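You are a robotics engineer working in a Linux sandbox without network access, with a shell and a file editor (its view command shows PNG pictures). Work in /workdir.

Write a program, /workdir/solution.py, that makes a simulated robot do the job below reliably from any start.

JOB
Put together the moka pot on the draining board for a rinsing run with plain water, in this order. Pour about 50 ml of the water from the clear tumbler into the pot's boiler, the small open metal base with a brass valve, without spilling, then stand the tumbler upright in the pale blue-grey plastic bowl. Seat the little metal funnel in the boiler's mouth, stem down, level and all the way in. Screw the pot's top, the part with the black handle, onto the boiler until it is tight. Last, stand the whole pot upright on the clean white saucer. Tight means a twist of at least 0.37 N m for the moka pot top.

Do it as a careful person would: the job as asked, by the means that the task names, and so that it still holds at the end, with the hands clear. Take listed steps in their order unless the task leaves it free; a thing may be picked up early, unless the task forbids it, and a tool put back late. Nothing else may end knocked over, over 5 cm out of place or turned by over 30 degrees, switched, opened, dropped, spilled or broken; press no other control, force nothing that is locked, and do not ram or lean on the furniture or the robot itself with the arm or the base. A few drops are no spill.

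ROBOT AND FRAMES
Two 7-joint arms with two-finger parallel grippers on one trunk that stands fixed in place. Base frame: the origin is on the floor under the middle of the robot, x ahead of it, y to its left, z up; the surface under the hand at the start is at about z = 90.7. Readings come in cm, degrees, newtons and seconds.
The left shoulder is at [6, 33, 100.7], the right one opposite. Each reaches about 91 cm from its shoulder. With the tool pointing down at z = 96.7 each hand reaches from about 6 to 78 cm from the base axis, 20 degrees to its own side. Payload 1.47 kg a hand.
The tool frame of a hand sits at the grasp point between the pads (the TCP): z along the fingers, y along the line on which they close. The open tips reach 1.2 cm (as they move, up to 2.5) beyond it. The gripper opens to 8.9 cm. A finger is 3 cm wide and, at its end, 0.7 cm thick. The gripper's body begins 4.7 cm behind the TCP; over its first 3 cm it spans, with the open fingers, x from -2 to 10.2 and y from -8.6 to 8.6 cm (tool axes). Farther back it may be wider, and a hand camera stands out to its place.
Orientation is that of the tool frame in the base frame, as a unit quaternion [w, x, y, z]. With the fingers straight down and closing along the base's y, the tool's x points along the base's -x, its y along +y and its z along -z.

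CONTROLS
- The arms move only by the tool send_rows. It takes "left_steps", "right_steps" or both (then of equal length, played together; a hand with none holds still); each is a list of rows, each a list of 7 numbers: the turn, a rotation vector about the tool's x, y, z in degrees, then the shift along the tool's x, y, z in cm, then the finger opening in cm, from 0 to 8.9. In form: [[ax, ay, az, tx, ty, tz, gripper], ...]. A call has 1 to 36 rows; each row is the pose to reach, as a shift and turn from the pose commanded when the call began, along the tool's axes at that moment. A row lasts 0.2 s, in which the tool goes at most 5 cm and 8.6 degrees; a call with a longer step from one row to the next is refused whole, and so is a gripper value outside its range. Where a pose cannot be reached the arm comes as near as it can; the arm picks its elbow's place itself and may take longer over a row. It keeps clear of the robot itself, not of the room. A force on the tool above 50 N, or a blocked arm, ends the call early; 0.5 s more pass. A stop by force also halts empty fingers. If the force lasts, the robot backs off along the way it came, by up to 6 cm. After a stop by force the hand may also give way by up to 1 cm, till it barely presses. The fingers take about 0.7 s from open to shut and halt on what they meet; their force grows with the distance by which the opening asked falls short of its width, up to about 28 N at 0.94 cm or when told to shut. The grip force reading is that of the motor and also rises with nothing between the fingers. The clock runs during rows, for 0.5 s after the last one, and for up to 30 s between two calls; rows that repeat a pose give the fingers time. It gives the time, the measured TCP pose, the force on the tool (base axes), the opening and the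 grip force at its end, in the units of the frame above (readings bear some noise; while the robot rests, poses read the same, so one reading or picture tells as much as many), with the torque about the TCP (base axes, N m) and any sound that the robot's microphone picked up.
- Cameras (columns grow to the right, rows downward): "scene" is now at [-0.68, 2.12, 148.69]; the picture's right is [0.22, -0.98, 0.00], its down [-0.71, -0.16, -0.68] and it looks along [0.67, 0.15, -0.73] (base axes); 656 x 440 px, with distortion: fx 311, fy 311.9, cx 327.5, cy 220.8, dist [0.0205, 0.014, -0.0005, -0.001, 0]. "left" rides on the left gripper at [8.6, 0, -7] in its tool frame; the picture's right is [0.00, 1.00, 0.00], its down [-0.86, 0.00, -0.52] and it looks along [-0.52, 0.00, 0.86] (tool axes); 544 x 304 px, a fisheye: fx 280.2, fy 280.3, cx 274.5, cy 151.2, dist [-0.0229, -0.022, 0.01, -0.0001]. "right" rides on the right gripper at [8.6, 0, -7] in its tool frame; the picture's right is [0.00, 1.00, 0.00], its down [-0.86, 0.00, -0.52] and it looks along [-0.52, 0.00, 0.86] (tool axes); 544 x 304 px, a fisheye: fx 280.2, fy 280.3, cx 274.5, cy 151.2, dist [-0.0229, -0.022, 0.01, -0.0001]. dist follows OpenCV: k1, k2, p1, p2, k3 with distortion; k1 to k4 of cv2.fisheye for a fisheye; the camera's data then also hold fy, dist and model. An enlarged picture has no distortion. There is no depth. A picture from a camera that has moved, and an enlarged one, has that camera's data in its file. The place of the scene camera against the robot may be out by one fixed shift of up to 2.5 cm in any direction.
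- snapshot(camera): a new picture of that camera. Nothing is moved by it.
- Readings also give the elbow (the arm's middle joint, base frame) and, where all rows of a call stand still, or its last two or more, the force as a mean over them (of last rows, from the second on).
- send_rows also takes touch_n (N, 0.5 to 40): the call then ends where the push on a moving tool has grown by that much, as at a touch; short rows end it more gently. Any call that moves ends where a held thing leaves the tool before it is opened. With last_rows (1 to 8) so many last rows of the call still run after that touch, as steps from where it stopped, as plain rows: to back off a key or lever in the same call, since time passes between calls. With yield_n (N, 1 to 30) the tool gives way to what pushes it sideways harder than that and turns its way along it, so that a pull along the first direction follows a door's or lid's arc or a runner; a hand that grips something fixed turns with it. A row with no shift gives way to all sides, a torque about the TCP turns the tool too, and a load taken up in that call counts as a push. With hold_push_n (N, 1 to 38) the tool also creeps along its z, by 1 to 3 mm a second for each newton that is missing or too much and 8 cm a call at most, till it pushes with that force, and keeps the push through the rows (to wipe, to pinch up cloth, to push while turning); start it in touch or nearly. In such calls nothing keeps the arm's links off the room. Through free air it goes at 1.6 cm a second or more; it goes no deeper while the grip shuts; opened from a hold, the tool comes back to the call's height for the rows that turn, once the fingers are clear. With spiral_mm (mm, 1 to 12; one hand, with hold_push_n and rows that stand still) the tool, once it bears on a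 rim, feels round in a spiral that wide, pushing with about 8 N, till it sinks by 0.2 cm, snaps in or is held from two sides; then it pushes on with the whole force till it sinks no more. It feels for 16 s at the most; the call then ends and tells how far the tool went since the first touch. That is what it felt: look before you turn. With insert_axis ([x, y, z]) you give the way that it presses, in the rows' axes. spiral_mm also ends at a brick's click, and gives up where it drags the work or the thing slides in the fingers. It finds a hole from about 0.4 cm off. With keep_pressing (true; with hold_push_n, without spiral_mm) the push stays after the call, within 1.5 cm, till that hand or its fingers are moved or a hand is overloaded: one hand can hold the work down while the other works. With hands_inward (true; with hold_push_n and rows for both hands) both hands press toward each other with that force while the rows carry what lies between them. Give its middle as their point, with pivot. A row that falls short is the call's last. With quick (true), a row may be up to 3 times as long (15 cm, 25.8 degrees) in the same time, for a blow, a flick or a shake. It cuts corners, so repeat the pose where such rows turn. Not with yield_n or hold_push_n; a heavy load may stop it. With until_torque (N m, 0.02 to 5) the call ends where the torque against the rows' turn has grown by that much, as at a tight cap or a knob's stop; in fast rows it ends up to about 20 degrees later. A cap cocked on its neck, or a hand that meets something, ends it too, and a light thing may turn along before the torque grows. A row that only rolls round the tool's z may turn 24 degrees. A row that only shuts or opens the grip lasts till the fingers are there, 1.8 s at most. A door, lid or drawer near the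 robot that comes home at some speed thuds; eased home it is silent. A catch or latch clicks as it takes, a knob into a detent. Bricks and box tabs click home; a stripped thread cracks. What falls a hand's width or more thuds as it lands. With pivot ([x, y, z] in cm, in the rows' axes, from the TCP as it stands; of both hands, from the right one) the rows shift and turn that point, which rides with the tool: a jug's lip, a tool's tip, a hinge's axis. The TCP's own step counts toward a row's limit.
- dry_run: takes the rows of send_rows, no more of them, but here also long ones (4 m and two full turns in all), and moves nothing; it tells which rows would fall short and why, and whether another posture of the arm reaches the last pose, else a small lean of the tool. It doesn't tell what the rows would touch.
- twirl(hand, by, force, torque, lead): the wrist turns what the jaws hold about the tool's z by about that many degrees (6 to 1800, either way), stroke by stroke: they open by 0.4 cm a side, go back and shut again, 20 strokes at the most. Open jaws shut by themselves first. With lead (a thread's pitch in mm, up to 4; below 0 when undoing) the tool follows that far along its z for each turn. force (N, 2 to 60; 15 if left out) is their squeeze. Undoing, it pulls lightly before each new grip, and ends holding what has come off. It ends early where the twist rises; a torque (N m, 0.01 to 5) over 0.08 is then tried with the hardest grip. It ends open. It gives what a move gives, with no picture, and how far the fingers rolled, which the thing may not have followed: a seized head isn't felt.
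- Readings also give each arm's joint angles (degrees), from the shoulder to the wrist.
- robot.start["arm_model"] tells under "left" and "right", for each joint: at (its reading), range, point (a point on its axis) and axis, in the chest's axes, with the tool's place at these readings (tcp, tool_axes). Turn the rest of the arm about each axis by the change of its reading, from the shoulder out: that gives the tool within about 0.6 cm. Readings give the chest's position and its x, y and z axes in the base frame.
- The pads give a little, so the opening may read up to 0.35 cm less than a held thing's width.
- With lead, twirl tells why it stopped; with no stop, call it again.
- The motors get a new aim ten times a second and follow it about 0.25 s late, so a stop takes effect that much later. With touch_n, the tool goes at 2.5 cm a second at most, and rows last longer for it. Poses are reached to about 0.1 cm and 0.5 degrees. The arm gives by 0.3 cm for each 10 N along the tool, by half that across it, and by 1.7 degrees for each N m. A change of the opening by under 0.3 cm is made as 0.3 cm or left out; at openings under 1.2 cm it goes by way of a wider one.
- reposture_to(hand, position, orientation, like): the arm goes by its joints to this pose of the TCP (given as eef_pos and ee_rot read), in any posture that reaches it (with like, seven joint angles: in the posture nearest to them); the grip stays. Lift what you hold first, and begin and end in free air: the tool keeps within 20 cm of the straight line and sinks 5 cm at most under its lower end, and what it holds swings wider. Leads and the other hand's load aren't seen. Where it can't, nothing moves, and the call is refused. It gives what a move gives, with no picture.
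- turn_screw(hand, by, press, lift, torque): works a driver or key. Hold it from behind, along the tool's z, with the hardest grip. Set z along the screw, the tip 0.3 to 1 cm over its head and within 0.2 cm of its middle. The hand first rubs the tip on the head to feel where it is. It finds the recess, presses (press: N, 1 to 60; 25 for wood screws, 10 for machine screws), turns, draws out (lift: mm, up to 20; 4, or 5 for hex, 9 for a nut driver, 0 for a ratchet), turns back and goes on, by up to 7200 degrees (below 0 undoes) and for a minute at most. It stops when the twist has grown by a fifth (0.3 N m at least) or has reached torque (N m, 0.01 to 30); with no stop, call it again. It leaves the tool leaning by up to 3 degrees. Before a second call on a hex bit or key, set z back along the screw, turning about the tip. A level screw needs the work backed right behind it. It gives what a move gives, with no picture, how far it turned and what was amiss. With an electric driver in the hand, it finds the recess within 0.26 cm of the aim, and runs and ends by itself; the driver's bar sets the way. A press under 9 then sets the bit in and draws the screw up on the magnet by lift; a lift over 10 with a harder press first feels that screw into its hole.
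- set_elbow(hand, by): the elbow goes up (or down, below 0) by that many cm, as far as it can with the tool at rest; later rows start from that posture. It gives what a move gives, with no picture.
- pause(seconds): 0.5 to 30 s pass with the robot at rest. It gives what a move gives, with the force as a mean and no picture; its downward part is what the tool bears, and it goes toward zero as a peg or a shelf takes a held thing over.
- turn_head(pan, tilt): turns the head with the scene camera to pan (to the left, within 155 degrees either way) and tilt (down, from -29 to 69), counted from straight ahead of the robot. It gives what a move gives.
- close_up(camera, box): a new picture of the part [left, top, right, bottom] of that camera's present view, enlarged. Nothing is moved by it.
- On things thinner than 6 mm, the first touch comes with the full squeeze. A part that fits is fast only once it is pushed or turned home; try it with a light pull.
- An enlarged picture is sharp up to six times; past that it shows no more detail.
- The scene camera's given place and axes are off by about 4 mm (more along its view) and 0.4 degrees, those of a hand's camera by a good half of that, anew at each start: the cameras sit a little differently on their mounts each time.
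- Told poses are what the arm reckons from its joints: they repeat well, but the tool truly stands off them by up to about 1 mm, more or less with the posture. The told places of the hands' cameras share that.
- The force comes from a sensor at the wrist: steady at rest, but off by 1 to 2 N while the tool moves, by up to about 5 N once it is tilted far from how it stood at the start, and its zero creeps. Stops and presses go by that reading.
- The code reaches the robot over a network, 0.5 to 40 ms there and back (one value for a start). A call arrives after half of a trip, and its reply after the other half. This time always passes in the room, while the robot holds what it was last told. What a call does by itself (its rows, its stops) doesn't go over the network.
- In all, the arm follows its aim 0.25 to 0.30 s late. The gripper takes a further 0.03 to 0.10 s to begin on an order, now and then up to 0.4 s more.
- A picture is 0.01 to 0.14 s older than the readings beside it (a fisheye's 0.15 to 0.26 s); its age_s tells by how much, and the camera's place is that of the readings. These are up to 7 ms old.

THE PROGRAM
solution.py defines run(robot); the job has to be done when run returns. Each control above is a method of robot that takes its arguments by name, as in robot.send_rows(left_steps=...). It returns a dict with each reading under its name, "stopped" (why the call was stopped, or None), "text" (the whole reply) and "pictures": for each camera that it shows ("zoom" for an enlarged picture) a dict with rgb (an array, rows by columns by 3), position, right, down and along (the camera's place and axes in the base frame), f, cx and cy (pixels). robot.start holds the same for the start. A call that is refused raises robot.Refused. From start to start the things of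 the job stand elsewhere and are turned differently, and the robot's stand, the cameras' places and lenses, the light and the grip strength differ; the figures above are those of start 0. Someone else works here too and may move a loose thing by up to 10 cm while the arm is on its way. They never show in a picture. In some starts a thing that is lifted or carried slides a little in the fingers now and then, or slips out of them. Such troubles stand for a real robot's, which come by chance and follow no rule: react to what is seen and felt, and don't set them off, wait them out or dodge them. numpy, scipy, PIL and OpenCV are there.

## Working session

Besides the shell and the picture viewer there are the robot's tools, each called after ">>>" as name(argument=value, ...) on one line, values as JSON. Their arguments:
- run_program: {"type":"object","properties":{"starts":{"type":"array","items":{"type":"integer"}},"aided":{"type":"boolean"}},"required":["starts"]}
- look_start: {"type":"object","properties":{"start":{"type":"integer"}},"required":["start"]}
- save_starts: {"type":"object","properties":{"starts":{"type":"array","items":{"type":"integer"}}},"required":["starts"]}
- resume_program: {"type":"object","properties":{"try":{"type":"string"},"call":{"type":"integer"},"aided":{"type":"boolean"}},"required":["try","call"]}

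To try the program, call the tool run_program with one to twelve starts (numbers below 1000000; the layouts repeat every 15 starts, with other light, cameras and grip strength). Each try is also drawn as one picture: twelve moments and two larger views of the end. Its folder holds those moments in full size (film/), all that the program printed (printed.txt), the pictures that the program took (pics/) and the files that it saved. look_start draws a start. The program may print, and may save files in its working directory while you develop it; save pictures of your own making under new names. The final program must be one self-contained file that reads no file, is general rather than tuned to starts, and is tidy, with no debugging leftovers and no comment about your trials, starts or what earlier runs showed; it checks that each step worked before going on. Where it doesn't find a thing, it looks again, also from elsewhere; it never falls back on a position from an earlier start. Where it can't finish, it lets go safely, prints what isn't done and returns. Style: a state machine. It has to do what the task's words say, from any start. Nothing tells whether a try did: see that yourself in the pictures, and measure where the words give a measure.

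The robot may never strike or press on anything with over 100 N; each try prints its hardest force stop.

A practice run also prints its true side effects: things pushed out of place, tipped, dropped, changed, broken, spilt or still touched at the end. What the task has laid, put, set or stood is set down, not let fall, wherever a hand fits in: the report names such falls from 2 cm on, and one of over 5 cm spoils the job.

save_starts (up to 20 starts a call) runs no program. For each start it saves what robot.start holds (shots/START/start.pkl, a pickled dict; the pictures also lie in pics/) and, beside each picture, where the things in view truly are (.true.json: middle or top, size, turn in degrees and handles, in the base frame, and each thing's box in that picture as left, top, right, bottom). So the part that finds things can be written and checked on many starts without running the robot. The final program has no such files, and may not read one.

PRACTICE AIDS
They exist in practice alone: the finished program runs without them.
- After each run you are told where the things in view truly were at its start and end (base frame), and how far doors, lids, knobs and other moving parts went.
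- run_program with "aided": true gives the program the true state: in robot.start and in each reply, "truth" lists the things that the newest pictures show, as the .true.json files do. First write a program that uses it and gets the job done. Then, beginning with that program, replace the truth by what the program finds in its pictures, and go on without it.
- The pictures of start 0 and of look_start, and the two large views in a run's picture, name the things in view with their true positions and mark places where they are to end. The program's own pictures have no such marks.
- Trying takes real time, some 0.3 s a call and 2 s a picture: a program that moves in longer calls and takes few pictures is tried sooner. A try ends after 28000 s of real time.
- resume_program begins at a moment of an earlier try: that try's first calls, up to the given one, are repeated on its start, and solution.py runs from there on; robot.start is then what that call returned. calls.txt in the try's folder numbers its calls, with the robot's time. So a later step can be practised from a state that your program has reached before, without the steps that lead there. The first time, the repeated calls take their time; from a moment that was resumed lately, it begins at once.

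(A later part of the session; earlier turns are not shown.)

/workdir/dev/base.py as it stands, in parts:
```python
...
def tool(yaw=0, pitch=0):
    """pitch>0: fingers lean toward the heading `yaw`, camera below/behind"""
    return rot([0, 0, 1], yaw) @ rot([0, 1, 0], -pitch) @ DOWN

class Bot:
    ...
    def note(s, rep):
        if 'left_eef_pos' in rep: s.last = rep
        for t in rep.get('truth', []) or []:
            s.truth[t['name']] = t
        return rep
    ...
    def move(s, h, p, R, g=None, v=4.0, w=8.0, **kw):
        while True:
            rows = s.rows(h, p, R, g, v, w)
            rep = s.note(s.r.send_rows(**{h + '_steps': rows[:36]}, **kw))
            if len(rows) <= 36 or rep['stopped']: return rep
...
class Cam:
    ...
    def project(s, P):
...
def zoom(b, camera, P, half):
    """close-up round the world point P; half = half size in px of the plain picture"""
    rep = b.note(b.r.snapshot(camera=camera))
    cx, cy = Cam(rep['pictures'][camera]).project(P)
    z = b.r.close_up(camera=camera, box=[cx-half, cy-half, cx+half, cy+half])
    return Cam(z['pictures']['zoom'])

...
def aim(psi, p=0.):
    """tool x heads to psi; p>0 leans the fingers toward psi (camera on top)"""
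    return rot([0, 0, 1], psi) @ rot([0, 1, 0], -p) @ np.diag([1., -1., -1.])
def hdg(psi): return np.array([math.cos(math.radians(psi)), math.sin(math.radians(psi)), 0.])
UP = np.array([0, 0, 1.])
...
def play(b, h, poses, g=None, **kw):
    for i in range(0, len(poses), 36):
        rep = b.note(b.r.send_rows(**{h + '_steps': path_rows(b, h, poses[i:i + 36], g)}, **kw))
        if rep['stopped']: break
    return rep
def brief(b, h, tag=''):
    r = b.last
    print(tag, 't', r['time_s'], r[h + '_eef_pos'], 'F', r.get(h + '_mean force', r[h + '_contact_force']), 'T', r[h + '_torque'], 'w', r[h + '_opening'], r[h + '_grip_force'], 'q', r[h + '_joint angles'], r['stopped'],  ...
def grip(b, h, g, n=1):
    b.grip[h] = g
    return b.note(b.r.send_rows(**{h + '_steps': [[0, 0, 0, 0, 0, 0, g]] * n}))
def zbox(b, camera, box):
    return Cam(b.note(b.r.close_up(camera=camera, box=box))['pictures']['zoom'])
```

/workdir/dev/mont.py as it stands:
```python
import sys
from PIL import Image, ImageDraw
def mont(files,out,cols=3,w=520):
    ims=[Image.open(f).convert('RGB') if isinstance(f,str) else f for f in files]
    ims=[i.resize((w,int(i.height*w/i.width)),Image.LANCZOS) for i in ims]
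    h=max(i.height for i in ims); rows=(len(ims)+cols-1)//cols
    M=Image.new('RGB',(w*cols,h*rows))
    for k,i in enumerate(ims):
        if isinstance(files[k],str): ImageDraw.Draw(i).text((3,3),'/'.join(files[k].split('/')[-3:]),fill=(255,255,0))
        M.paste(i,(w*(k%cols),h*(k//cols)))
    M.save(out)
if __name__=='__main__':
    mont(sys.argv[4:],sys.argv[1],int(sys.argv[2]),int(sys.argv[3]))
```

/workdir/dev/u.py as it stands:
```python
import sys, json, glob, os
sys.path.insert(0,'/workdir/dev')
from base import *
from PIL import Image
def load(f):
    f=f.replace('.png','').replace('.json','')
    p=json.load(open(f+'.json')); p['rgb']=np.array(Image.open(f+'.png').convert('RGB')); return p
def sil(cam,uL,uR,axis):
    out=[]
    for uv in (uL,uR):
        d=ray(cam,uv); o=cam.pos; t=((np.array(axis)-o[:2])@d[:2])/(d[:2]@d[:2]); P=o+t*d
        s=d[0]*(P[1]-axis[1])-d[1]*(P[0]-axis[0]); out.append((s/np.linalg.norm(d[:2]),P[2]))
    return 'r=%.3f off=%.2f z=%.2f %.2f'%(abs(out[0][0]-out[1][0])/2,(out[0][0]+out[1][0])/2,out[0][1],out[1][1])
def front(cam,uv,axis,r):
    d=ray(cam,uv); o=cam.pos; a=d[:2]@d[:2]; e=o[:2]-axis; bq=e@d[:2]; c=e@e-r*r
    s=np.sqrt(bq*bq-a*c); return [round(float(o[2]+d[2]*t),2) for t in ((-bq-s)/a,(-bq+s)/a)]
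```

>>> run_program(starts=[0], aided=true)

```text
start 0: the program ran to its end; ended at 91 s after 63 calls; force stops 0; side effects: none; picture: runs/005_start0/film.png
truly, at the start (base frame, cm): tumbler middle [54.1, 30.7, 95.0], turned -146.0 degrees; moka pot boiler middle [42.8, 10.3, 93.3], turned 144.0 degrees; moka pot funnel middle [65.7, -11.3, 93.2], turned -2.0 degrees; moka boiler top [42.8, 10.2, 90.9], turned 144.0 degrees; saucer middle [45.9, -13.5, 91.7], turned -151.0 degrees; moka pot lid middle [61.0, 3.1, 98.3], turned to -0.0 degrees (shut 0.0, open 110.0); moka pot top middle [61.0, 1.8, 94.0], turned -90.0 degrees
truly, at the end (base frame, cm): tumbler middle [74.7, 23.7, 95.4], turned -123.0 degrees; moka pot boiler middle [42.1, 6.0, 93.3], turned 136.0 degrees; moka pot funnel middle [65.7, -11.3, 93.2], turned -2.0 degrees; moka boiler top [42.0, 5.9, 91.0], turned 136.0 degrees; saucer middle [45.9, -13.5, 91.7], turned -151.0 degrees; moka pot lid middle [61.0, 3.1, 98.3], turned to -0.0 degrees (shut 0.0, open 110.0); moka pot top middle [61.0, 1.8, 94.0], turned -90.0 degrees; dishwasher start key middle [30.4, 13.7, 73.5], slid to -0.0 (shut 0.0, open 0.2); small plastic bowl middle [72.5, 24.2, 94.2], turned 106.0 degrees; thirteenth curtain ring middle [28.2, 38.8, 83.7], slid to -0.0 (shut 0.0, open 55.2); dishwasher power key middle [30.4, 25.8, 72.9], slid to -0.0 (shut 0.0, open 0.2); twelfth curtain ring middle [28.2, 43.9, 83.7], slid to 0.0 (shut 0.0, open 50.9); dishwasher programme dial middle [29.7, -13.7, 72.9], turned to 0.0 degrees (shut 0.0, open 180.0)
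truly, parts that move: moka pot lid turns from 0 (shut) to 110 (open) degrees: -0 at the start, -0 to -0 on the way, -0 at the end; thirteenth curtain ring slides from 0 (shut) to 552 (open) mm: -0 at the start, -0 to -0 on the way, -0 at the end; twelfth curtain ring slides from 0 (shut) to 509 (open) mm: 0 at the start, 0 to 0 on the way, 0 at the end; eleventh curtain ring slides from 0 (shut) to 471 (open) mm: -0 at the start, -0 to -0 on the way, -0 at the end; dishwasher power key slides from 0 (shut) to 2 (open) mm: -0 at the start, -0 to -0 on the way, -0 at the end; tenth curtain ring slides from 0 (shut) to 397 (open) mm: -0 at the start, -0 to -0 on the way, -0 at the end; dishwasher start key slides from 0 (shut) to 2 (open) mm: -0 at the start, -0 to -0 on the way, -0 at the end; ninth curtain ring slides from 0 (shut) to 348 (open) mm: 0 at the start, 0 to 0 on the way, 0 at the end
rque: [-0.01, -0.04, 0.0]
right_opening: 8.88
right_grip_force: 0.1
right_joint angles: [60.4, -44.9, -27.4, 80.0, -28.9, 137.7, -162.0]
right_elbow: [-0.51, -49.3, 124.72]
chest position: [0.01, 0.0, 100.69]
chest axes: [[1.0, 0.0, -0.0001], [0.0, 1.0, 0.0], [0.0001, 0.0, 1.0]]
head pan, tilt: [12.6, 47.1]
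[{'name': 'tumbler', 'centre': [44.3, 14.6, 97.4], 'size': [8.0, 7.8, 9.2], 'yaw': 138.0, 'tilt': 32, 'foot_top_z': [90.7, 104.1]}, {'name': 'moka pot boiler', 'centre': [42.3, 9.0, 93.3], 'size': [6.9, 7.0, 5.5], 'yaw': 143.0, 'tilt': 0, 'foot_top_z': [90.5, 96.1]}, {'name': 'moka boiler', 'top': [42.3, 8.9, 91.0], 'size': [4.6, 4.6], 'yaw': 143.0}]
back t 76.3 [44.34, 14.65, 105.53] F [-0.26, -0.13, -2.92] T [0.19, -0.11, 0.02] w 7.88 27.1 q [48.2, -10.5, -37.4, 116.6, 28.8, 79.0, -105.8] None []
 t 81.0 [70.38, 24.61, 109.54] F [-0.4, 0.4, -4.0] T [-0.01, -0.03, -0.01] w 7.88 26.4 q [38.7, 10.4, -34.3, 99.5, 12.9, 37.5, -11.2] None []
 t 82.8 [70.33, 24.61, 99.54] F [-0.6, 0.2, -3.8] T [-0.01, 0.03, -0.02] w 7.88 26.0 q [38.9, 15.7, -33.3, 110.0, 23.5, 23.1, -19.7] None []
touch t 85.5 [70.35, 24.59, 97.86] F [-0.4, 0.1, -3.0] T [-0.02, 0.02, -0.02] w 7.88 27.2 q [37.7, 16.9, -31.6, 111.0, 25.7, 20.8, -21.5] stopped in row 11 (left hand): the force on the tool changed by as much as was asked; the commanded pose now lies on the row's line, as far along as the tool got []
time_s: 85.5
left_eef_pos: [70.35, 24.59, 97.86]
left_ee_rot: [0.027, 0.95, -0.084, 0.3]
left_contact_force: [-0.4, 0.1, -3.0]
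left_torque: [-0.02, 0.02, -0.02]
left_opening: 7.88
left_grip_force: 27.2
left_joint angles: [37.7, 16.9, -31.6, 111.0, 25.7, 20.8, -21.5]
left_elbow: [17.81, 27.39, 127.42]
right_eef_pos: [25.01, -44.97, 129.99]
right_ee_rot: [0.001, 0.0, 1.0, 0.0]
right_contact_force: [-0.1, 0.1, 0.0]
right_torque: [-0.01, -0.01, -0.01]
right_opening: 8.88
right_grip_force: 0.0
right_joint angles: [60.4, -44.9, -27.4, 80.0, -28.9, 137.7, -162.0]
right_elbow: [-0.51, -49.3, 124.72]
left joints allow a turn about the tool's z of: [210.0, -220.0]
chest position: [0.02, 0.0, 100.69]
chest axes: [[1.0, 0.0, -0.0001], [0.0, 1.0, 0.0], [0.0001, 0.0, 1.0]]
head pan, tilt: [12.6, 47.1]
stopped in row 11 (left hand): the force on the tool changed by as much as was asked; the commanded pose now lies on the row's line, as far along as the tool got
 t 88.8 [70.22, 24.57, 111.46] F [-0.2, 0.3, -0.6] T [-0.04, -0.08, -0.02] w 8.88 0.0 q [40.4, 9.9, -36.2, 97.2, 12.4, 40.3, -10.6] None []
```

```bash
cd /workdir; grep -E " t [0-9]|^\[\{|sound" runs/005_start0/printed.txt | cut -c1-260; python3 dev/mont.py /tmp/a.png 3 520 $(ls runs/005_start0/pics/*_left.png runs/005_start0/pics/*_zoom.png | sort | tail -n +2)
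```

```text
 t 8.0 [54.08, 30.63, 109.26] F [-0.4, 0.3, -0.2] T [-0.06, -0.07, -0.01] w 8.88 0.0 q [20.0, -22.7, -20.5, 130.1, 14.8, 41.4, -39.6] None []
at grasp t 11.4 [54.11, 30.79, 97.06] F [-0.2, 0.2, -0.6] T [-0.05, -0.05, -0.01] w 8.88 0.0 q [28.6, -15.6, -28.6, 142.9, 26.2, 22.5, -53.1] None []
zero t 13.9 [54.11, 30.8, 97.07] F [-0.16, 0.05, -0.42] T [-0.03, -0.04, 0.0] w 8.88 0.1 q [28.5, -15.7, -28.6, 143.0, 26.1, 22.5, -53.1] None []
gripped t 15.4 [54.12, 30.81, 97.08] F [-0.37, -0.08, 0.98] T [-0.01, 0.0, 0.03] w 7.92 28.3 q [28.5, -15.7, -28.6, 143.0, 26.2, 22.3, -53.1] None []
lifted t 19.9 [54.13, 30.67, 107.04] F [-0.16, -0.06, -3.89] T [0.0, -0.03, 0.01] w 7.92 27.7 q [21.4, -22.1, -21.9, 132.9, 14.7, 38.1, -40.4] None []
over t 23.7 [44.47, 14.62, 105.62] F [-0.2, -0.5, -2.8] T [0.13, -0.08, 0.0] w 7.92 27.6 q [47.1, -10.4, -36.5, 116.6, 29.1, 78.9, -105.8] None []
over t 26.2 [44.45, 14.61, 105.6] F [-0.11, -0.37, -2.91] T [0.1, -0.02, -0.01] w 7.92 27.4 q [47.1, -10.4, -36.4, 116.6, 29.1, 78.8, -105.7] None []
tilt t 31.3 [44.62, 15.19, 99.82] F [-0.2, -0.2, -3.7] T [-0.01, -0.02, -0.01] w 7.92 27.9 q [47.8, -8.6, -16.5, 120.8, -14.2, 70.3, -73.4] None []
th 49 t 35.6 [44.6, 15.2, 99.89] F [-0.28, 0.16, -3.6] T [-0.02, -0.03, -0.01] w 7.92 27.3 q [48.0, -8.0, -15.4, 120.3, -16.5, 71.4, -71.3] None []
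[{'name': 'tumbler', 'centre': [44.7, 15.7, 97.6], 'size': [8.0, 7.8, 9.2], 'yaw': 138.0, 'tilt': 31, 'foot_top_z': [90.9, 104.3]}, {'name': 'moka pot boiler', 'centre': [42.8, 10.2, 93.3], 'size': [6.9, 7.0, 5.5], 'yaw': 144.0, 'tilt': 0, 'foot_top_z': [90.5,
th 52 t 39.9 [44.54, 15.08, 99.92] F [-0.4, 0.68, -3.31] T [-0.05, -0.08, -0.02] w 7.92 28.5 q [48.4, -7.6, -14.1, 120.2, -19.3, 72.2, -68.9] None []
[{'name': 'tumbler', 'centre': [44.6, 15.5, 97.5], 'size': [8.0, 7.8, 9.2], 'yaw': 138.0, 'tilt': 31, 'foot_top_z': [90.9, 104.2]}, {'name': 'moka pot boiler', 'centre': [42.7, 10.0, 93.3], 'size': [6.9, 7.0, 5.5], 'yaw': 144.0, 'tilt': 0, 'foot_top_z': [90.5,
th 55 t 44.2 [44.51, 15.01, 99.99] F [-0.71, 0.23, -3.39] T [-0.04, -0.09, -0.04] w 7.92 27.9 q [48.8, -6.2, -13.1, 118.9, -21.4, 74.3, -66.9] None []
[{'name': 'tumbler', 'centre': [44.5, 15.3, 97.5], 'size': [8.0, 7.8, 9.2], 'yaw': 138.0, 'tilt': 31, 'foot_top_z': [90.8, 104.1]}, {'name': 'moka pot boiler', 'centre': [42.6, 9.8, 93.3], 'size': [6.9, 7.0, 5.5], 'yaw': 143.0, 'tilt': 0, 'foot_top_z': [90.5, 
th 58 t 48.4 [44.41, 14.93, 100.16] F [-0.52, -0.24, -3.72] T [0.01, -0.07, -0.02] w 7.92 27.8 q [49.2, -5.8, -12.0, 118.6, -23.7, 75.4, -64.8] None []
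[{'name': 'tumbler', 'centre': [44.4, 15.2, 97.6], 'size': [8.0, 7.8, 9.2], 'yaw': 138.0, 'tilt': 31, 'foot_top_z': [90.9, 104.2]}, {'name': 'moka pot boiler', 'centre': [42.6, 9.7, 93.3], 'size': [6.9, 7.0, 5.5], 'yaw': 143.0, 'tilt': 0, 'foot_top_z': [90.5, 
th 61 t 52.7 [44.49, 14.89, 100.2] F [-0.6, 0.03, -3.6] T [-0.02, -0.09, -0.05] w 7.92 28.1 q [49.6, -4.6, -10.9, 117.8, -26.4, 77.2, -63.1] None []
[{'name': 'tumbler', 'centre': [44.5, 15.1, 97.4], 'size': [8.0, 7.8, 9.2], 'yaw': 138.0, 'tilt': 31, 'foot_top_z': [90.8, 104.1]}, {'name': 'moka pot boiler', 'centre': [42.5, 9.5, 93.3], 'size': [6.9, 7.0, 5.5], 'yaw': 143.0, 'tilt': 0, 'foot_top_z': [90.5, 
th 64 t 57.0 [44.36, 14.66, 100.41] F [-0.73, 0.23, -3.75] T [-0.04, -0.09, -0.06] w 7.92 27.6 q [50.2, -3.5, -10.0, 116.8, -28.1, 79.1, -61.4] None []
[{'name': 'tumbler', 'centre': [44.3, 14.8, 97.5], 'size': [8.0, 7.8, 9.2], 'yaw': 138.0, 'tilt': 31, 'foot_top_z': [90.9, 104.2]}, {'name': 'moka pot boiler', 'centre': [42.4, 9.3, 93.3], 'size': [6.9, 7.0, 5.5], 'yaw': 143.0, 'tilt': 0, 'foot_top_z': [90.5, 
th 67 t 61.3 [44.41, 14.56, 100.39] F [-0.59, 0.5, -4.0] T [-0.04, -0.09, -0.06] w 7.92 27.9 q [50.6, -2.4, -9.1, 116.3, -30.4, 80.5, -59.4] None []
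[{'name': 'tumbler', 'centre': [44.4, 14.7, 97.4], 'size': [8.0, 7.8, 9.2], 'yaw': 138.0, 'tilt': 32, 'foot_top_z': [90.7, 104.2]}, {'name': 'moka pot boiler', 'centre': [42.4, 9.2, 93.3], 'size': [6.9, 7.0, 5.5], 'yaw': 143.0, 'tilt': 0, 'foot_top_z': [90.5, 
th 70 t 65.5 [44.3, 14.49, 100.45] F [-0.66, 0.21, -4.07] T [0.01, -0.1, -0.05] w 7.92 27.2 q [51.2, -1.4, -8.2, 115.8, -32.4, 82.3, -57.6] None []
[{'name': 'tumbler', 'centre': [44.3, 14.6, 97.4], 'size': [8.0, 7.8, 9.2], 'yaw': 138.0, 'tilt': 32, 'foot_top_z': [90.7, 104.1]}, {'name': 'moka pot boiler', 'centre': [42.3, 9.0, 93.3], 'size': [6.9, 7.0, 5.5], 'yaw': 143.0, 'tilt': 0, 'foot_top_z': [90.5, 
back t 76.3 [44.34, 14.65, 105.53] F [-0.26, -0.13, -2.92] T [0.19, -0.11, 0.02] w 7.88 27.1 q [48.2, -10.5, -37.4, 116.6, 28.8, 79.0, -105.8] None []
 t 81.0 [70.38, 24.61, 109.54] F [-0.4, 0.4, -4.0] T [-0.01, -0.03, -0.01] w 7.88 26.4 q [38.7, 10.4, -34.3, 99.5, 12.9, 37.5, -11.2] None []
 t 82.8 [70.33, 24.61, 99.54] F [-0.6, 0.2, -3.8] T [-0.01, 0.03, -0.02] w 7.88 26.0 q [38.9, 15.7, -33.3, 110.0, 23.5, 23.1, -19.7] None []
touch t 85.5 [70.35, 24.59, 97.86] F [-0.4, 0.1, -3.0] T [-0.02, 0.02, -0.02] w 7.88 27.2 q [37.7, 16.9, -31.6, 111.0, 25.7, 20.8, -21.5] stopped in row 11 (left hand): the force on the tool changed by as much as was asked; the commanded pose now lies on the r
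 t 88.8 [70.22, 24.57, 111.46] F [-0.2, 0.3, -0.6] T [-0.04, -0.08, -0.02] w 8.88 0.0 q [40.4, 9.9, -36.2, 97.2, 12.4, 40.3, -10.6] None []
```

View /tmp/a.png

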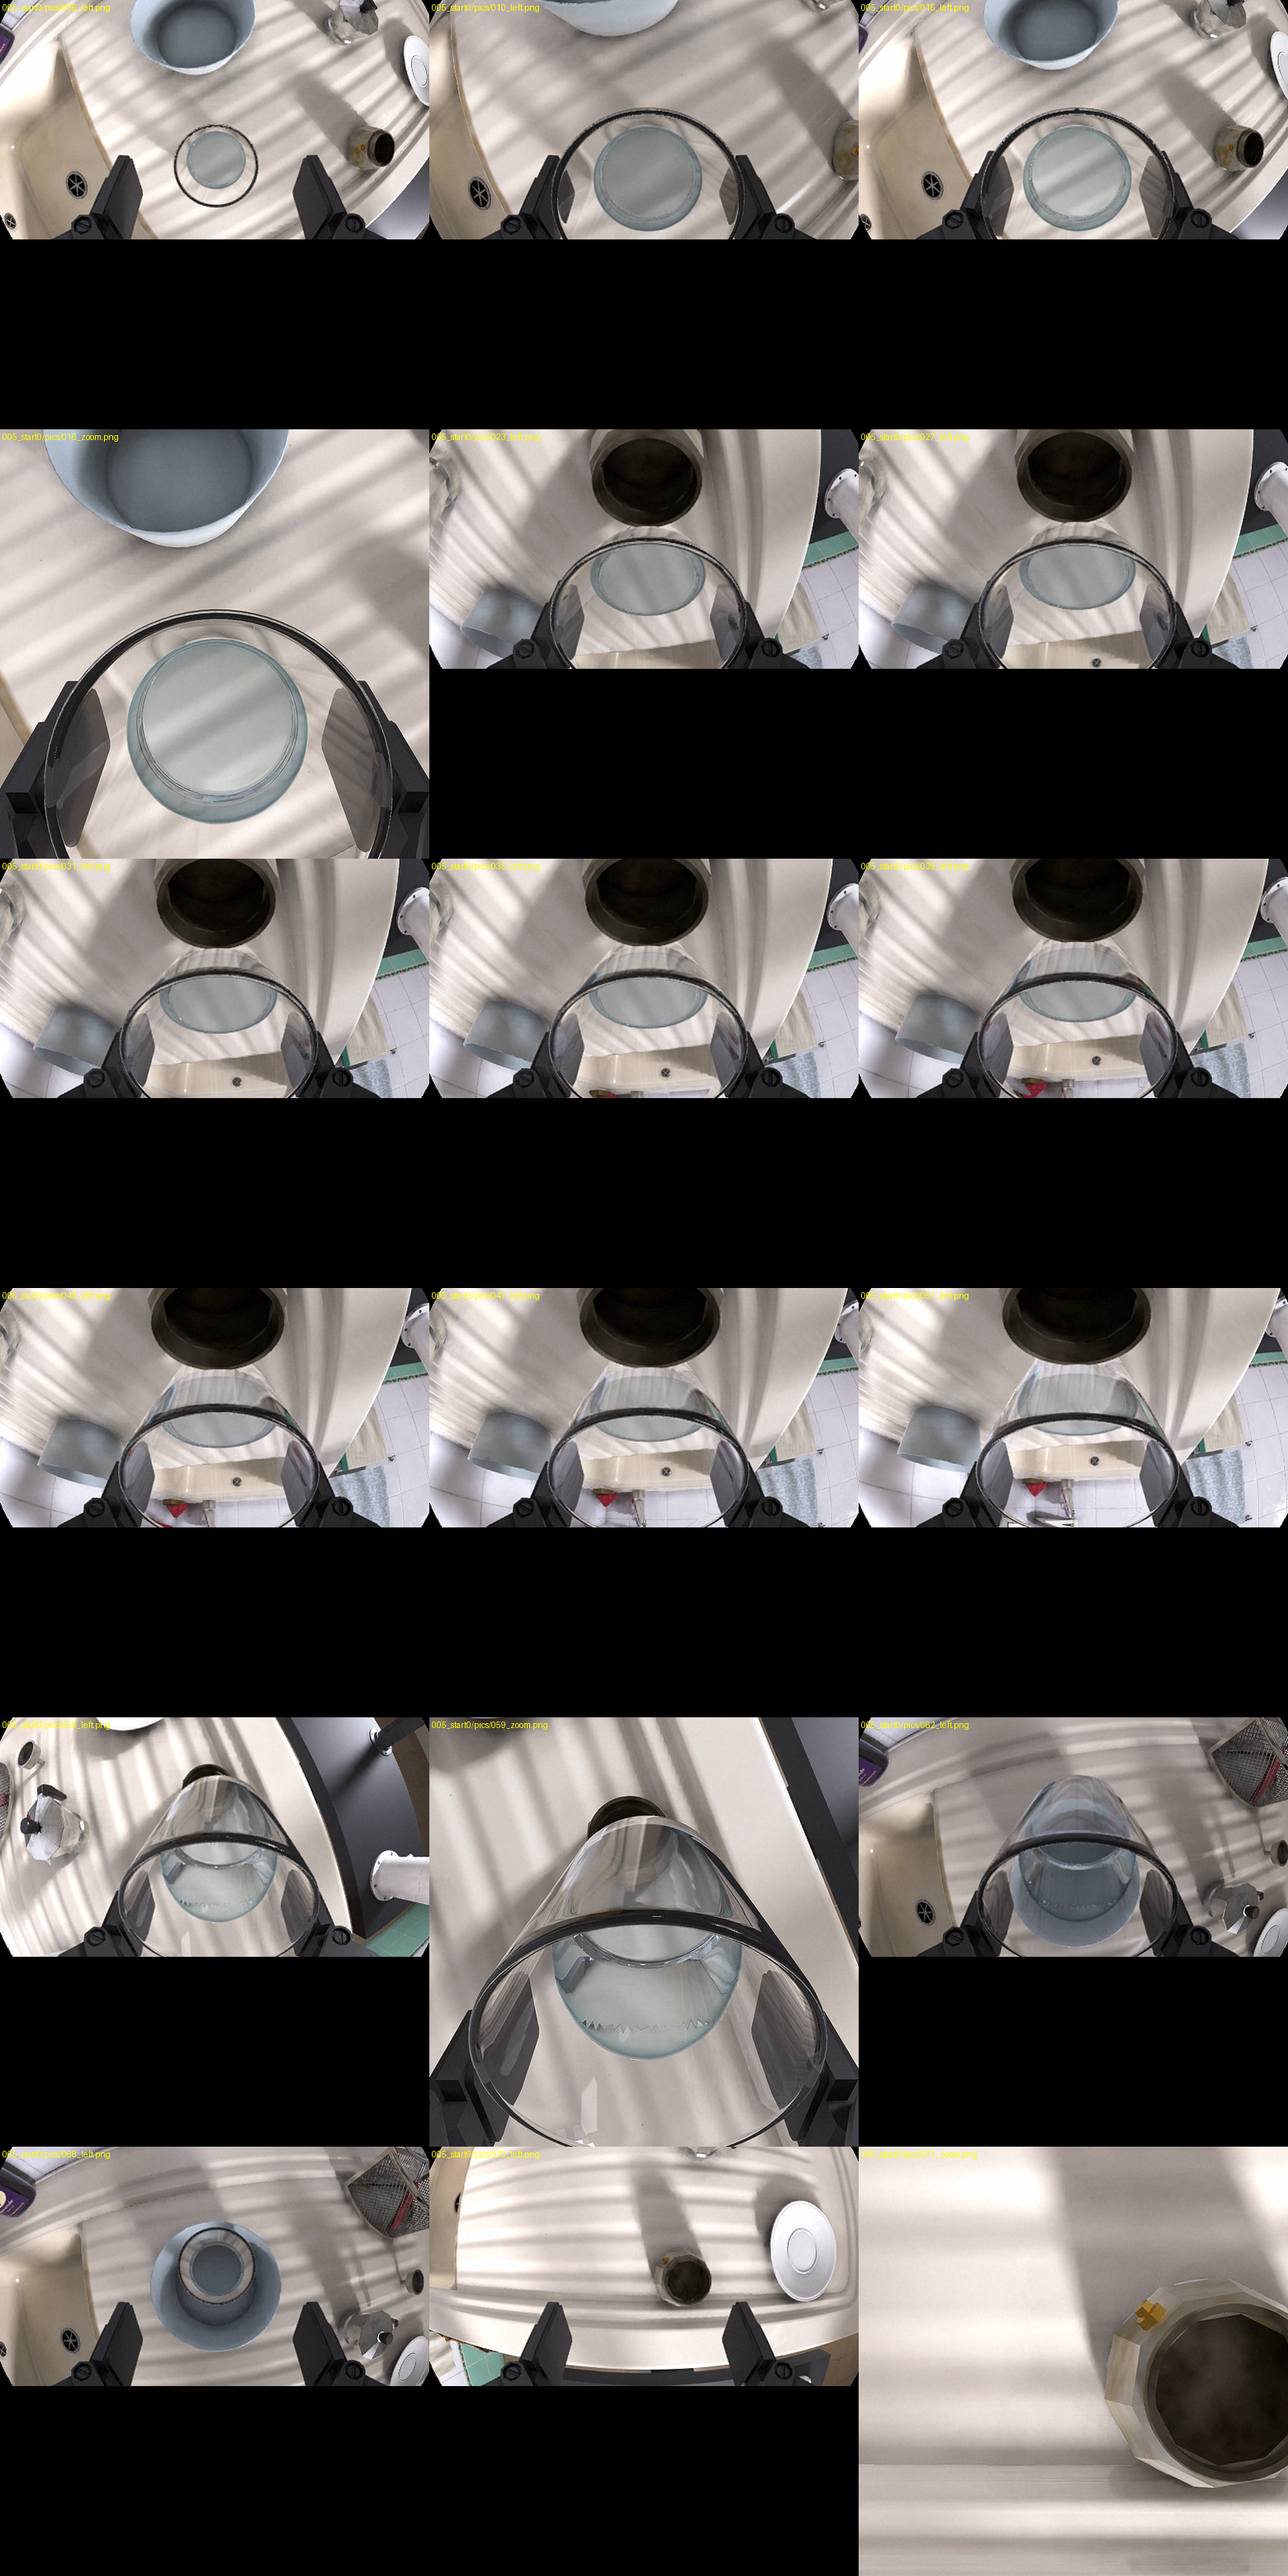

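View /workdir/runs/005_start0/film.png

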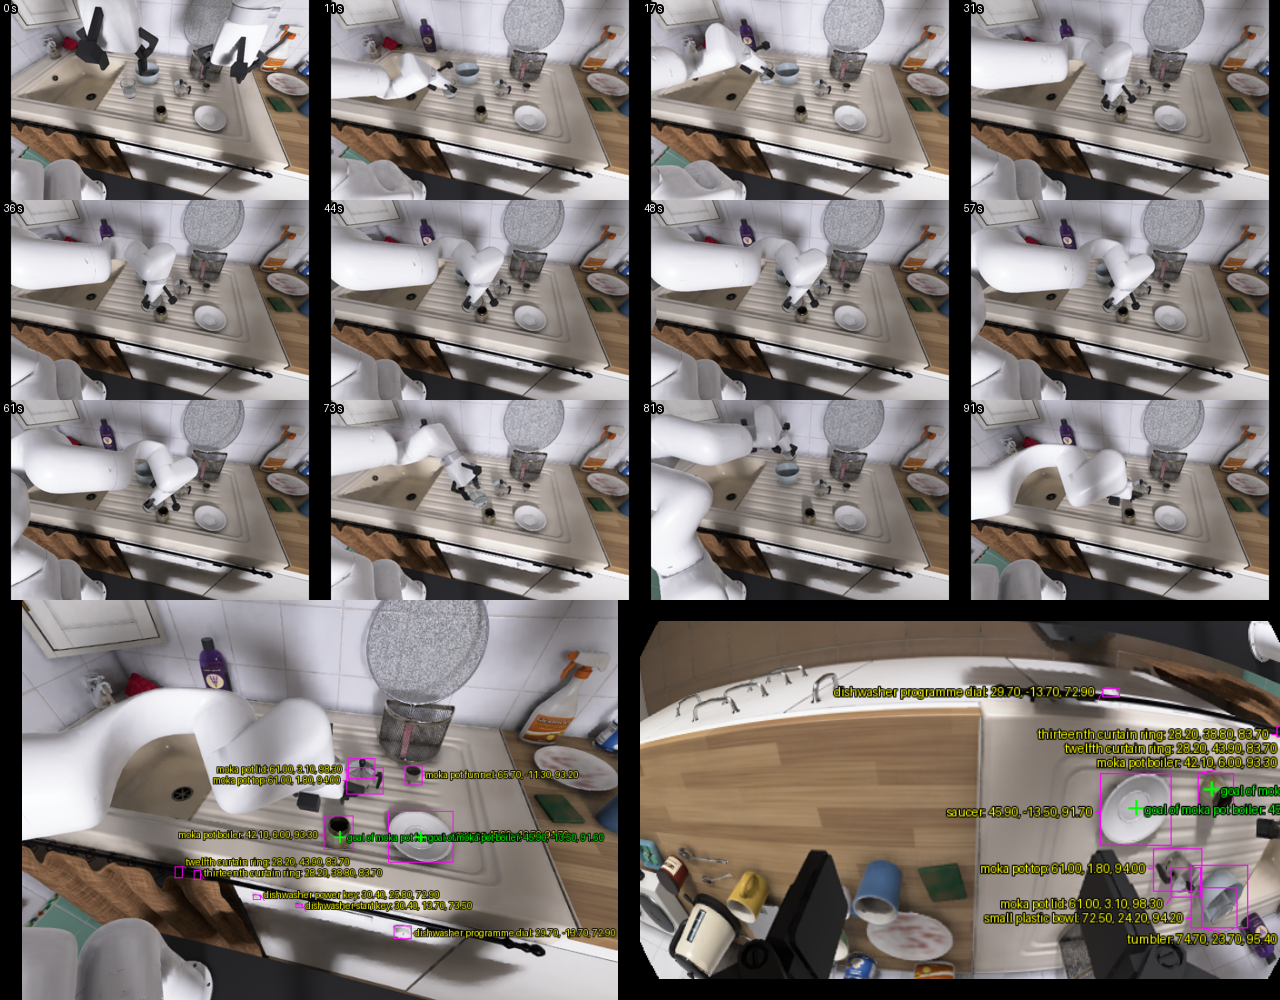

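```bash
cd /workdir && cat > dev/e4.py <<'EOF'
def run(robot):
    b = Bot(robot)
    b.move('left', [35, 40, 125], aim(270))
    b.move('right', [30, -25, 118], aim(90)); 
    b.move('right', [40, -25, 118], aim(0, 0));
    b.move('right', [42, -22, 118], aim(90, 60)); brief(b, 'right')
    for psi in (270, 360):
        b.move('left', [42, 12, 112], aim(psi)); 
        for g in (8.9, 7.4, 4.6):
            grip(b, 'left', g, 2); robot.pause(seconds=.5); brief(b, 'left'); print(b.last['left_ee_rot'])
            zoom(b, 'right', [42, 12, 118], 80)
    for g in (8.9, 7.4, 4.6, 0):
        grip(b, 'right', g, 2); robot.pause(seconds=.5)
        robot.snapshot(camera='right')
EOF
cat dev/base.py dev/e4.py > solution.py
```

```text
(no output)
```

>>> run_program(starts=[0])

```text
start 0: the program crashed; ended at 18 s after 9 calls; force stops 0; side effects: none; picture: runs/006_start0/film.png
truly, at the start (base frame, cm): tumbler middle [54.1, 30.7, 95.0], turned -146.0 degrees; moka pot boiler middle [42.8, 10.3, 93.3], turned 144.0 degrees; moka pot funnel middle [65.7, -11.3, 93.2], turned -2.0 degrees; moka boiler top [42.8, 10.2, 90.9], turned 144.0 degrees; saucer middle [45.9, -13.5, 91.7], turned -151.0 degrees; moka pot lid middle [61.0, 3.1, 98.3], turned to -0.0 degrees (shut 0.0, open 110.0); moka pot top middle [61.0, 1.8, 94.0], turned -90.0 degrees
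truly, at the end (base frame, cm): tumbler middle [54.1, 30.7, 95.0], turned -146.0 degrees; moka pot boiler middle [42.8, 10.3, 93.3], turned 144.0 degrees; moka pot funnel middle [65.7, -11.3, 93.2], turned -2.0 degrees; moka boiler top [42.8, 10.2, 90.9], turned 144.0 degrees; saucer middle [45.9, -13.5, 91.7], turned -151.0 degrees; moka pot lid middle [61.0, 3.1, 98.3], turned to -0.0 degrees (shut 0.0, open 110.0); moka pot top middle [61.0, 1.8, 94.0], turned -90.0 degrees; small plastic bowl middle [70.3, 24.6, 94.2], turned 112.0 degrees; dishwasher start key middle [30.4, 13.7, 73.5], slid to -0.0 (shut 0.0, open 0.2); thirteenth curtain ring middle [28.2, 38.8, 83.7], slid to -0.0 (shut 0.0, open 55.2); worn scouring pad middle [62.2, -48.5, 92.6]; dishwasher power key middle [30.4, 25.8, 72.9], slid to -0.0 (shut 0.0, open 0.2); twelfth curtain ring middle [28.2, 43.9, 83.7], slid to 0.0 (shut 0.0, open 50.9)
truly, parts that move: moka pot lid turns from 0 (shut) to 110 (open) degrees: -0 at the start, -0 to -0 on the way, -0 at the end; thirteenth curtain ring slides from 0 (shut) to 552 (open) mm: -0 at the start, -0 to -0 on the way, -0 at the end; twelfth curtain ring slides from 0 (shut) to 509 (open) mm: 0 at the start, 0 to 0 on the way, 0 at the end; eleventh curtain ring slides from 0 (shut) to 471 (open) mm: -0 at the start, -0 to -0 on the way, -0 at the end; tenth curtain ring slides from 0 (shut) to 397 (open) mm: -0 at the start, -0 to -0 on the way, -0 at the end; dishwasher start key slides from 0 (shut) to 2 (open) mm: -0 at the start, -0 to -0 on the way, -0 at the end; dishwasher power key slides from 0 (shut) to 2 (open) mm: -0 at the start, -0 to -0 on the way, -0 at the end
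 t 12.2 [42.01, -22.04, 117.96] F [-2.5, -1.5, -0.3] T [0.19, -0.22, -0.33] w 8.88 0.1 q [21.5, -24.1, -30.2, 120.2, 47.6, 89.3, -100.1] None []
 t 16.9 [42.04, 11.99, 112.08] F [-0.43, -0.44, 0.02] T [0.06, -0.03, 0.0] w 8.88 0.1 q [29.7, -11.1, 0.5, 103.5, 0.0, 87.5, -59.7] None []
[0.001, -0.707, 0.707, 0.0]
Traceback (most recent call last):
  File "solution.py", line 117, in run
    zoom(b, 'right', [42, 12, 118], 80)
    ~~~~^^^^^^^^^^^^^^^^^^^^^^^^^^^^^^^
  File "solution.py", line 76, in zoom
    z = b.r.close_up(camera=camera, box=[cx-half, cy-half, cx+half, cy+half])
Refused: -141.24117061137548 is not a number from 0 to 304
```

```bash
cd /workdir && cat > dev/e4.py <<'EOF'
def run(robot):
    b = Bot(robot)
    b.move('left', [35, 40, 125], aim(270))
    b.move('right', [30, -25, 122], aim(90)); 
    b.move('right', [40, -25, 122], aim(0, 0));
    b.move('right', [42, -25, 122], aim(-90, 0));
    b.move('right', [42, -22, 122], aim(-90, -58)); brief(b, 'right')
    for psi in (270, 360):
        b.move('left', [42, 12, 112], aim(psi)); 
        for g in (8.9, 7.4, 4.6):
            grip(b, 'left', g, 2); robot.pause(seconds=.5); brief(b, 'left'); print(b.last['left_ee_rot'])
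            zoom(b, 'right', [42, 12, 119], 75)
    for g in (8.9, 7.4, 4.6, 0):
        grip(b, 'right', g, 2); robot.pause(seconds=.5)
        robot.snapshot(camera='right')
EOF
cat dev/base.py dev/e4.py > solution.py
```

```text
(no output)
```

>>> run_program(starts=[0], aided=true)

```text
start 0: the program ran to its end; ended at 41 s after 43 calls; force stops 0; side effects: none; picture: runs/007_start0/film.png
truly, at the start (base frame, cm): tumbler middle [54.1, 30.7, 95.0], turned -146.0 degrees; moka pot boiler middle [42.8, 10.3, 93.3], turned 144.0 degrees; moka pot funnel middle [65.7, -11.3, 93.2], turned -2.0 degrees; moka boiler top [42.8, 10.2, 90.9], turned 144.0 degrees; saucer middle [45.9, -13.5, 91.7], turned -151.0 degrees; moka pot lid middle [61.0, 3.1, 98.3], turned to -0.0 degrees (shut 0.0, open 110.0); moka pot top middle [61.0, 1.8, 94.0], turned -90.0 degrees
truly, at the end (base frame, cm): tumbler middle [54.1, 30.7, 95.0], turned -146.0 degrees; moka pot boiler middle [42.8, 10.3, 93.3], turned 144.0 degrees; moka pot funnel middle [65.7, -11.3, 93.2], turned -2.0 degrees; moka boiler top [42.8, 10.2, 90.9], turned 144.0 degrees; saucer middle [45.9, -13.5, 91.7], turned -151.0 degrees; moka pot lid middle [61.0, 3.1, 98.3], turned to -0.0 degrees (shut 0.0, open 110.0); moka pot top middle [61.0, 1.8, 94.0], turned -90.0 degrees; small plastic bowl middle [70.3, 24.6, 94.2], turned 112.0 degrees; dishwasher start key middle [30.4, 13.7, 73.5], slid to -0.0 (shut 0.0, open 0.2); thirteenth curtain ring middle [28.2, 38.8, 83.7], slid to -0.0 (shut 0.0, open 55.2); dishwasher power key middle [30.4, 25.8, 72.9], slid to -0.0 (shut 0.0, open 0.2); worn scouring pad middle [62.2, -48.5, 92.6]; twelfth curtain ring middle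 [28.2, 43.9, 83.7], slid to 0.0 (shut 0.0, open 50.9)
truly, parts that move: moka pot lid turns from 0 (shut) to 110 (open) degrees: -0 at the start, -0 to -0 on the way, -0 at the end; thirteenth curtain ring slides from 0 (shut) to 552 (open) mm: -0 at the start, -0 to -0 on the way, -0 at the end; twelfth curtain ring slides from 0 (shut) to 509 (open) mm: 0 at the start, 0 to 0 on the way, 0 at the end; eleventh curtain ring slides from 0 (shut) to 471 (open) mm: -0 at the start, -0 to -0 on the way, -0 at the end; tenth curtain ring slides from 0 (shut) to 397 (open) mm: -0 at the start, -0 to -0 on the way, -0 at the end; dishwasher start key slides from 0 (shut) to 2 (open) mm: -0 at the start, -0 to -0 on the way, -0 at the end; dishwasher power key slides from 0 (shut) to 2 (open) mm: -0 at the start, -0 to -0 on the way, -0 at the end
 t 13.9 [42.02, -22.06, 122.0] F [-2.3, -1.6, -0.4] T [0.2, -0.2, -0.28] w 8.88 0.2 q [-17.6, -18.8, -0.2, 111.4, 56.2, 103.7, 77.9] None []
 t 17.0 [42.06, 11.94, 112.07] F [-0.08, -0.28, 0.24] T [0.03, 0.01, 0.0] w 8.88 0.0 q [29.7, -11.0, 0.5, 103.4, 0.0, 87.5, -59.7] None []
[-0.001, 0.707, -0.707, 0.0]
 t 19.2 [42.06, 11.94, 112.08] F [-0.05, -0.26, 0.28] T [0.03, -0.01, 0.0] w 7.4 0.1 q [29.7, -11.0, 0.5, 103.4, 0.0, 87.5, -59.7] None []
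[-0.001, 0.707, -0.707, 0.0]
 t 21.4 [42.06, 11.94, 112.08] F [-0.07, -0.27, 0.28] T [0.04, -0.01, 0.0] w 4.6 0.0 q [29.7, -11.0, 0.5, 103.4, 0.0, 87.5, -59.7] None []
[-0.001, 0.707, -0.707, 0.0]
 t 26.7 [42.0, 12.03, 111.95] F [-0.56, -0.17, -0.06] T [0.03, -0.08, 0.01] w 8.88 0.0 q [21.5, -11.1, 7.6, 103.6, 1.5, 87.5, 28.9] None []
[0.0, 1.0, 0.0, -0.002]
 t 28.9 [42.0, 12.03, 111.95] F [-0.61, -0.17, -0.04] T [0.03, -0.08, 0.0] w 7.4 0.1 q [21.5, -11.1, 7.6, 103.6, 1.5, 87.5, 28.9] None []
[0.0, 1.0, 0.0, -0.002]
 t 31.3 [42.0, 12.03, 111.95] F [-0.57, -0.15, 0.0] T [0.02, -0.09, 0.0] w 4.6 0.0 q [21.5, -11.1, 7.6, 103.6, 1.5, 87.5, 28.9] None []
[0.0, 1.0, 0.0, -0.002]
```

```bash
cd /workdir && python3 - <<'EOF'
import sys; sys.path.insert(0,'/workdir/dev')
from u import *
from mont import mont
fs=sorted(glob.glob('runs/007_start0/pics/*zoom.png'))
out=[]
for i in (1,2,4):
    c=Cam(load(fs[i])); P0=np.array([42.06,11.94,112.08]) if i<3 else np.array([42,12.03,111.95])
    u=np.arange(-11,11,.025); v=np.arange(-20,4,.025)
    U,V=np.meshgrid(u,v); P=P0+np.stack([U,0*U,-V],-1)
    uv=c.project(P).astype(np.float32)
    im=cv2.remap(c.rgb,uv[...,0],uv[...,1],cv2.INTER_CUBIC)
    im=(255*(im/255.)**.6).astype(np.uint8)
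    for k in range(-10,11,2):
        x=int((k+11)*40); cv2.line(im,(x,0),(x,959),(255,0,0),1); cv2.putText(im,str(k),(x+2,955),0,.5,(255,0,0))
    for k in range(-20,4,2):
        y=int((k+20)*40); cv2.line(im,(0,y),(879,y),(255,0,0),1); cv2.putText(im,str(k),(2,y-2),0,.5,(255,0,0))
    out.append(Image.fromarray(im))
mont(out,'/tmp/a.png',3,640)
EOF
```

```text
(no output)
```

View /tmp/a.png

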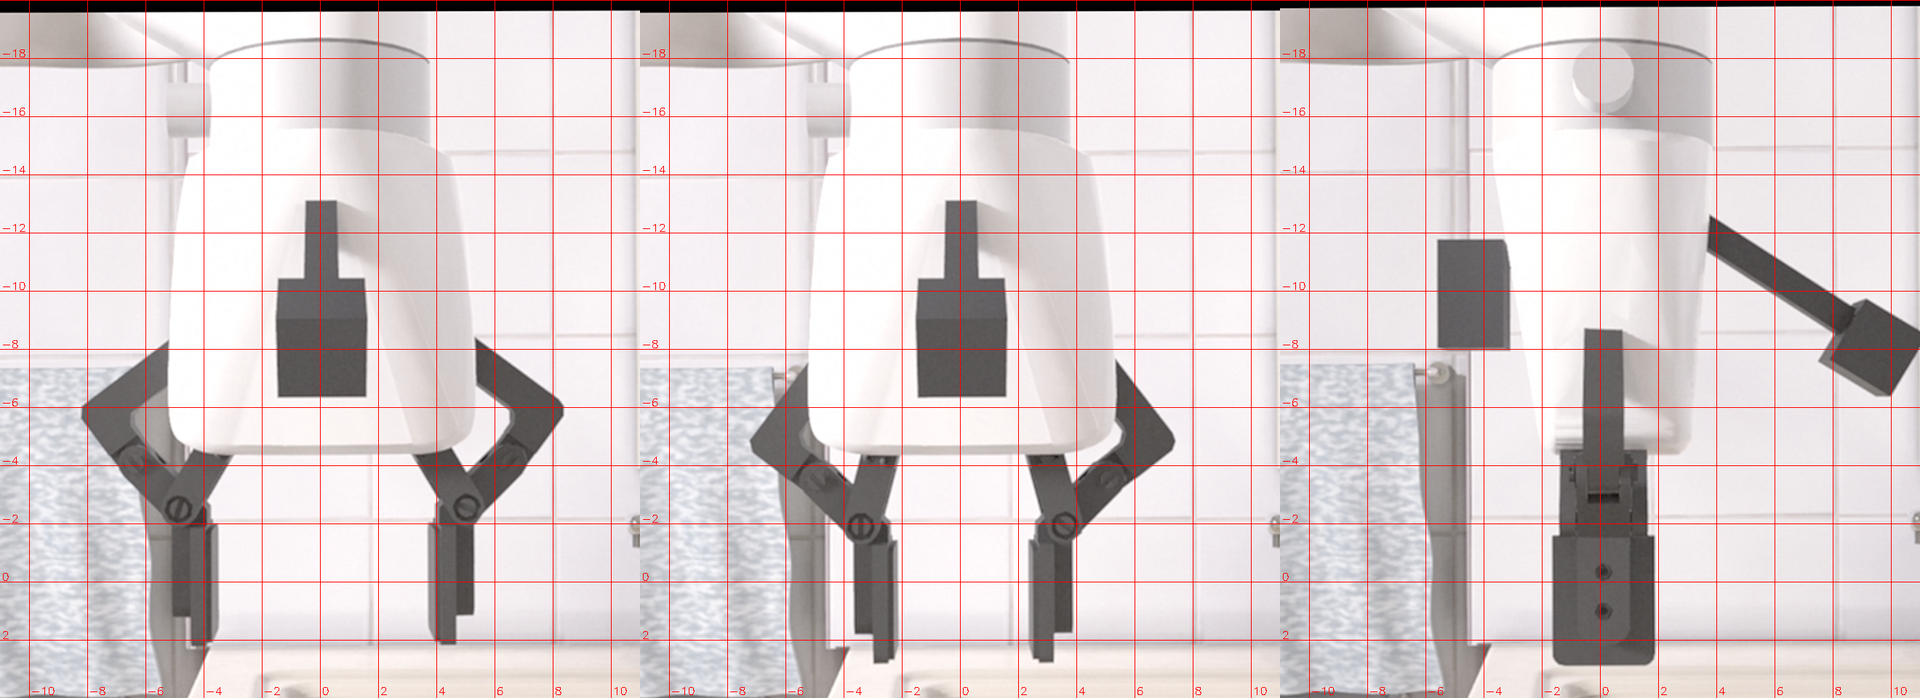

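```bash
cd /workdir && cat > dev/e5.py <<'EOF'
def run(robot):
    b = Bot(robot)
    T = dict(b.truth)
    b.move('right', [30, -30, 122], tool(0))
    tu = np.array(T['tumbler']['centre']); bo = np.array(T['moka pot boiler']['centre'])
    foot = T['tumbler']['foot_top_z'][0]; bo[2] = T['moka pot boiler']['foot_top_z'][1]
    b.move('right', [36, -22, 112], aim(90,0))
    b.move('right', [38, -16, 108], aim(90,58))
    P = 60; H0 = 3.6; U0 = -1.3
    gpsi = 300
    g = np.array([tu[0], tu[1], foot + H0]) + hdg(gpsi) * U0
    b.move('left', g + [0, 0, 22], aim(270, 0))
    R = aim(gpsi, P)
    pre = g - hdg(gpsi) * 7
    b.move('left', pre + [0, 0, 14], R); brief(b, 'left')
    b.move('left', pre, R, v=2); brief(b, 'left')
    robot.pause(seconds=.5); robot.snapshot(camera='left')
    b.move('left', g, R, v=1, touch_n=4); brief(b, 'left', 'at grasp')
    b.note(robot.pause(seconds=2)); brief(b, 'left', 'zero')
    robot.snapshot(camera='left'); robot.snapshot(camera='scene')
    grip(b, 'left', 0, 3); brief(b, 'left', 'gripped')
    b.move('left', g + [0, 0, 12], R, v=1.5)
    b.note(robot.pause(seconds=2)); brief(b, 'left', 'lifted')
    robot.snapshot(camera='left')
    psi = 270
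    d = hdg(psi)
    lip_t = aim(0, P).T @ np.array([3.96 - U0, 0, 9.2 - H0])
    def pose(th, h):
        R = aim(psi, P - th)
        return bo - d * 0.6 + UP * h - R @ lip_t, R
    b.move('left', *pose(0, 13), v=2, w=5); brief(b, 'left', 'over')
    b.note(robot.pause(seconds=2)); brief(b, 'left', 'over')
    def hh(th): return max(1.5, 1.0 + 1.8 / math.tan(math.radians(max(th, 5) + 3)), 9.2 * math.cos(math.radians(th)) - 4)
    play(b, 'left', [pose(t, min(13, hh(t))) for t in np.arange(2, 47, 2)]); brief(b, 'left', 'tilt')
    th = 46
    while th < 73:
        play(b, 'left', [pose(t, hh(t)) for t in np.arange(th + .5, th + 3.1, .5)]); th += 3
        robot.snapshot(camera='left')
        if th > 54: zbox(b, 'scene', [265, 190, 385, 280])
        rep = b.note(robot.pause(seconds=2)); brief(b, 'left', 'th %d' % th)
        rep = b.note(robot.snapshot(camera='scene')); print([(t['name'],t['centre'],t['tilt']) for t in rep['truth'] if t['name'] in ('tumbler', 'moka pot boiler')])
    play(b, 'left', [pose(t, min(13, hh(t))) for t in np.arange(th - 2, -.1, -2)])
    b.move('left', *pose(0, 13), v=2, w=5)
    b.note(robot.pause(seconds=2)); brief(b, 'left', 'back')
    robot.snapshot(camera='left')
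    b.move('left', g + [0, 0, 12], R, v=2, w=5)
    b.note(robot.pause(seconds=2)); brief(b, 'left', 'lifted')
    b.move('left', g + [0, 0, 1], R, v=2, w=5); brief(b, 'left')
    b.move('left', g + [0, 0, -1], R, v=.2, touch_n=2); brief(b, 'left', 'touch')
    grip(b, 'left', 8.9, 2)
    b.move('left', pre, R, v=2); brief(b, 'left')
    robot.snapshot(camera='left')
    b.move('left', pre + [0, 0, 14], R)
    b.move('left', [tu[0]-4, tu[1], 110], aim(270)); b.move('left', [tu[0]-4, tu[1], 110], aim(180)); robot.pause(seconds=.5)
    zoom(b, 'left', tu, 80)
    b.move('left', [bo[0]-4, bo[1], 110], aim(180)); robot.pause(seconds=.5)
    zoom(b, 'left', bo, 70)
EOF
cat dev/base.py dev/e5.py > solution.py
```

```text
(no output)
```

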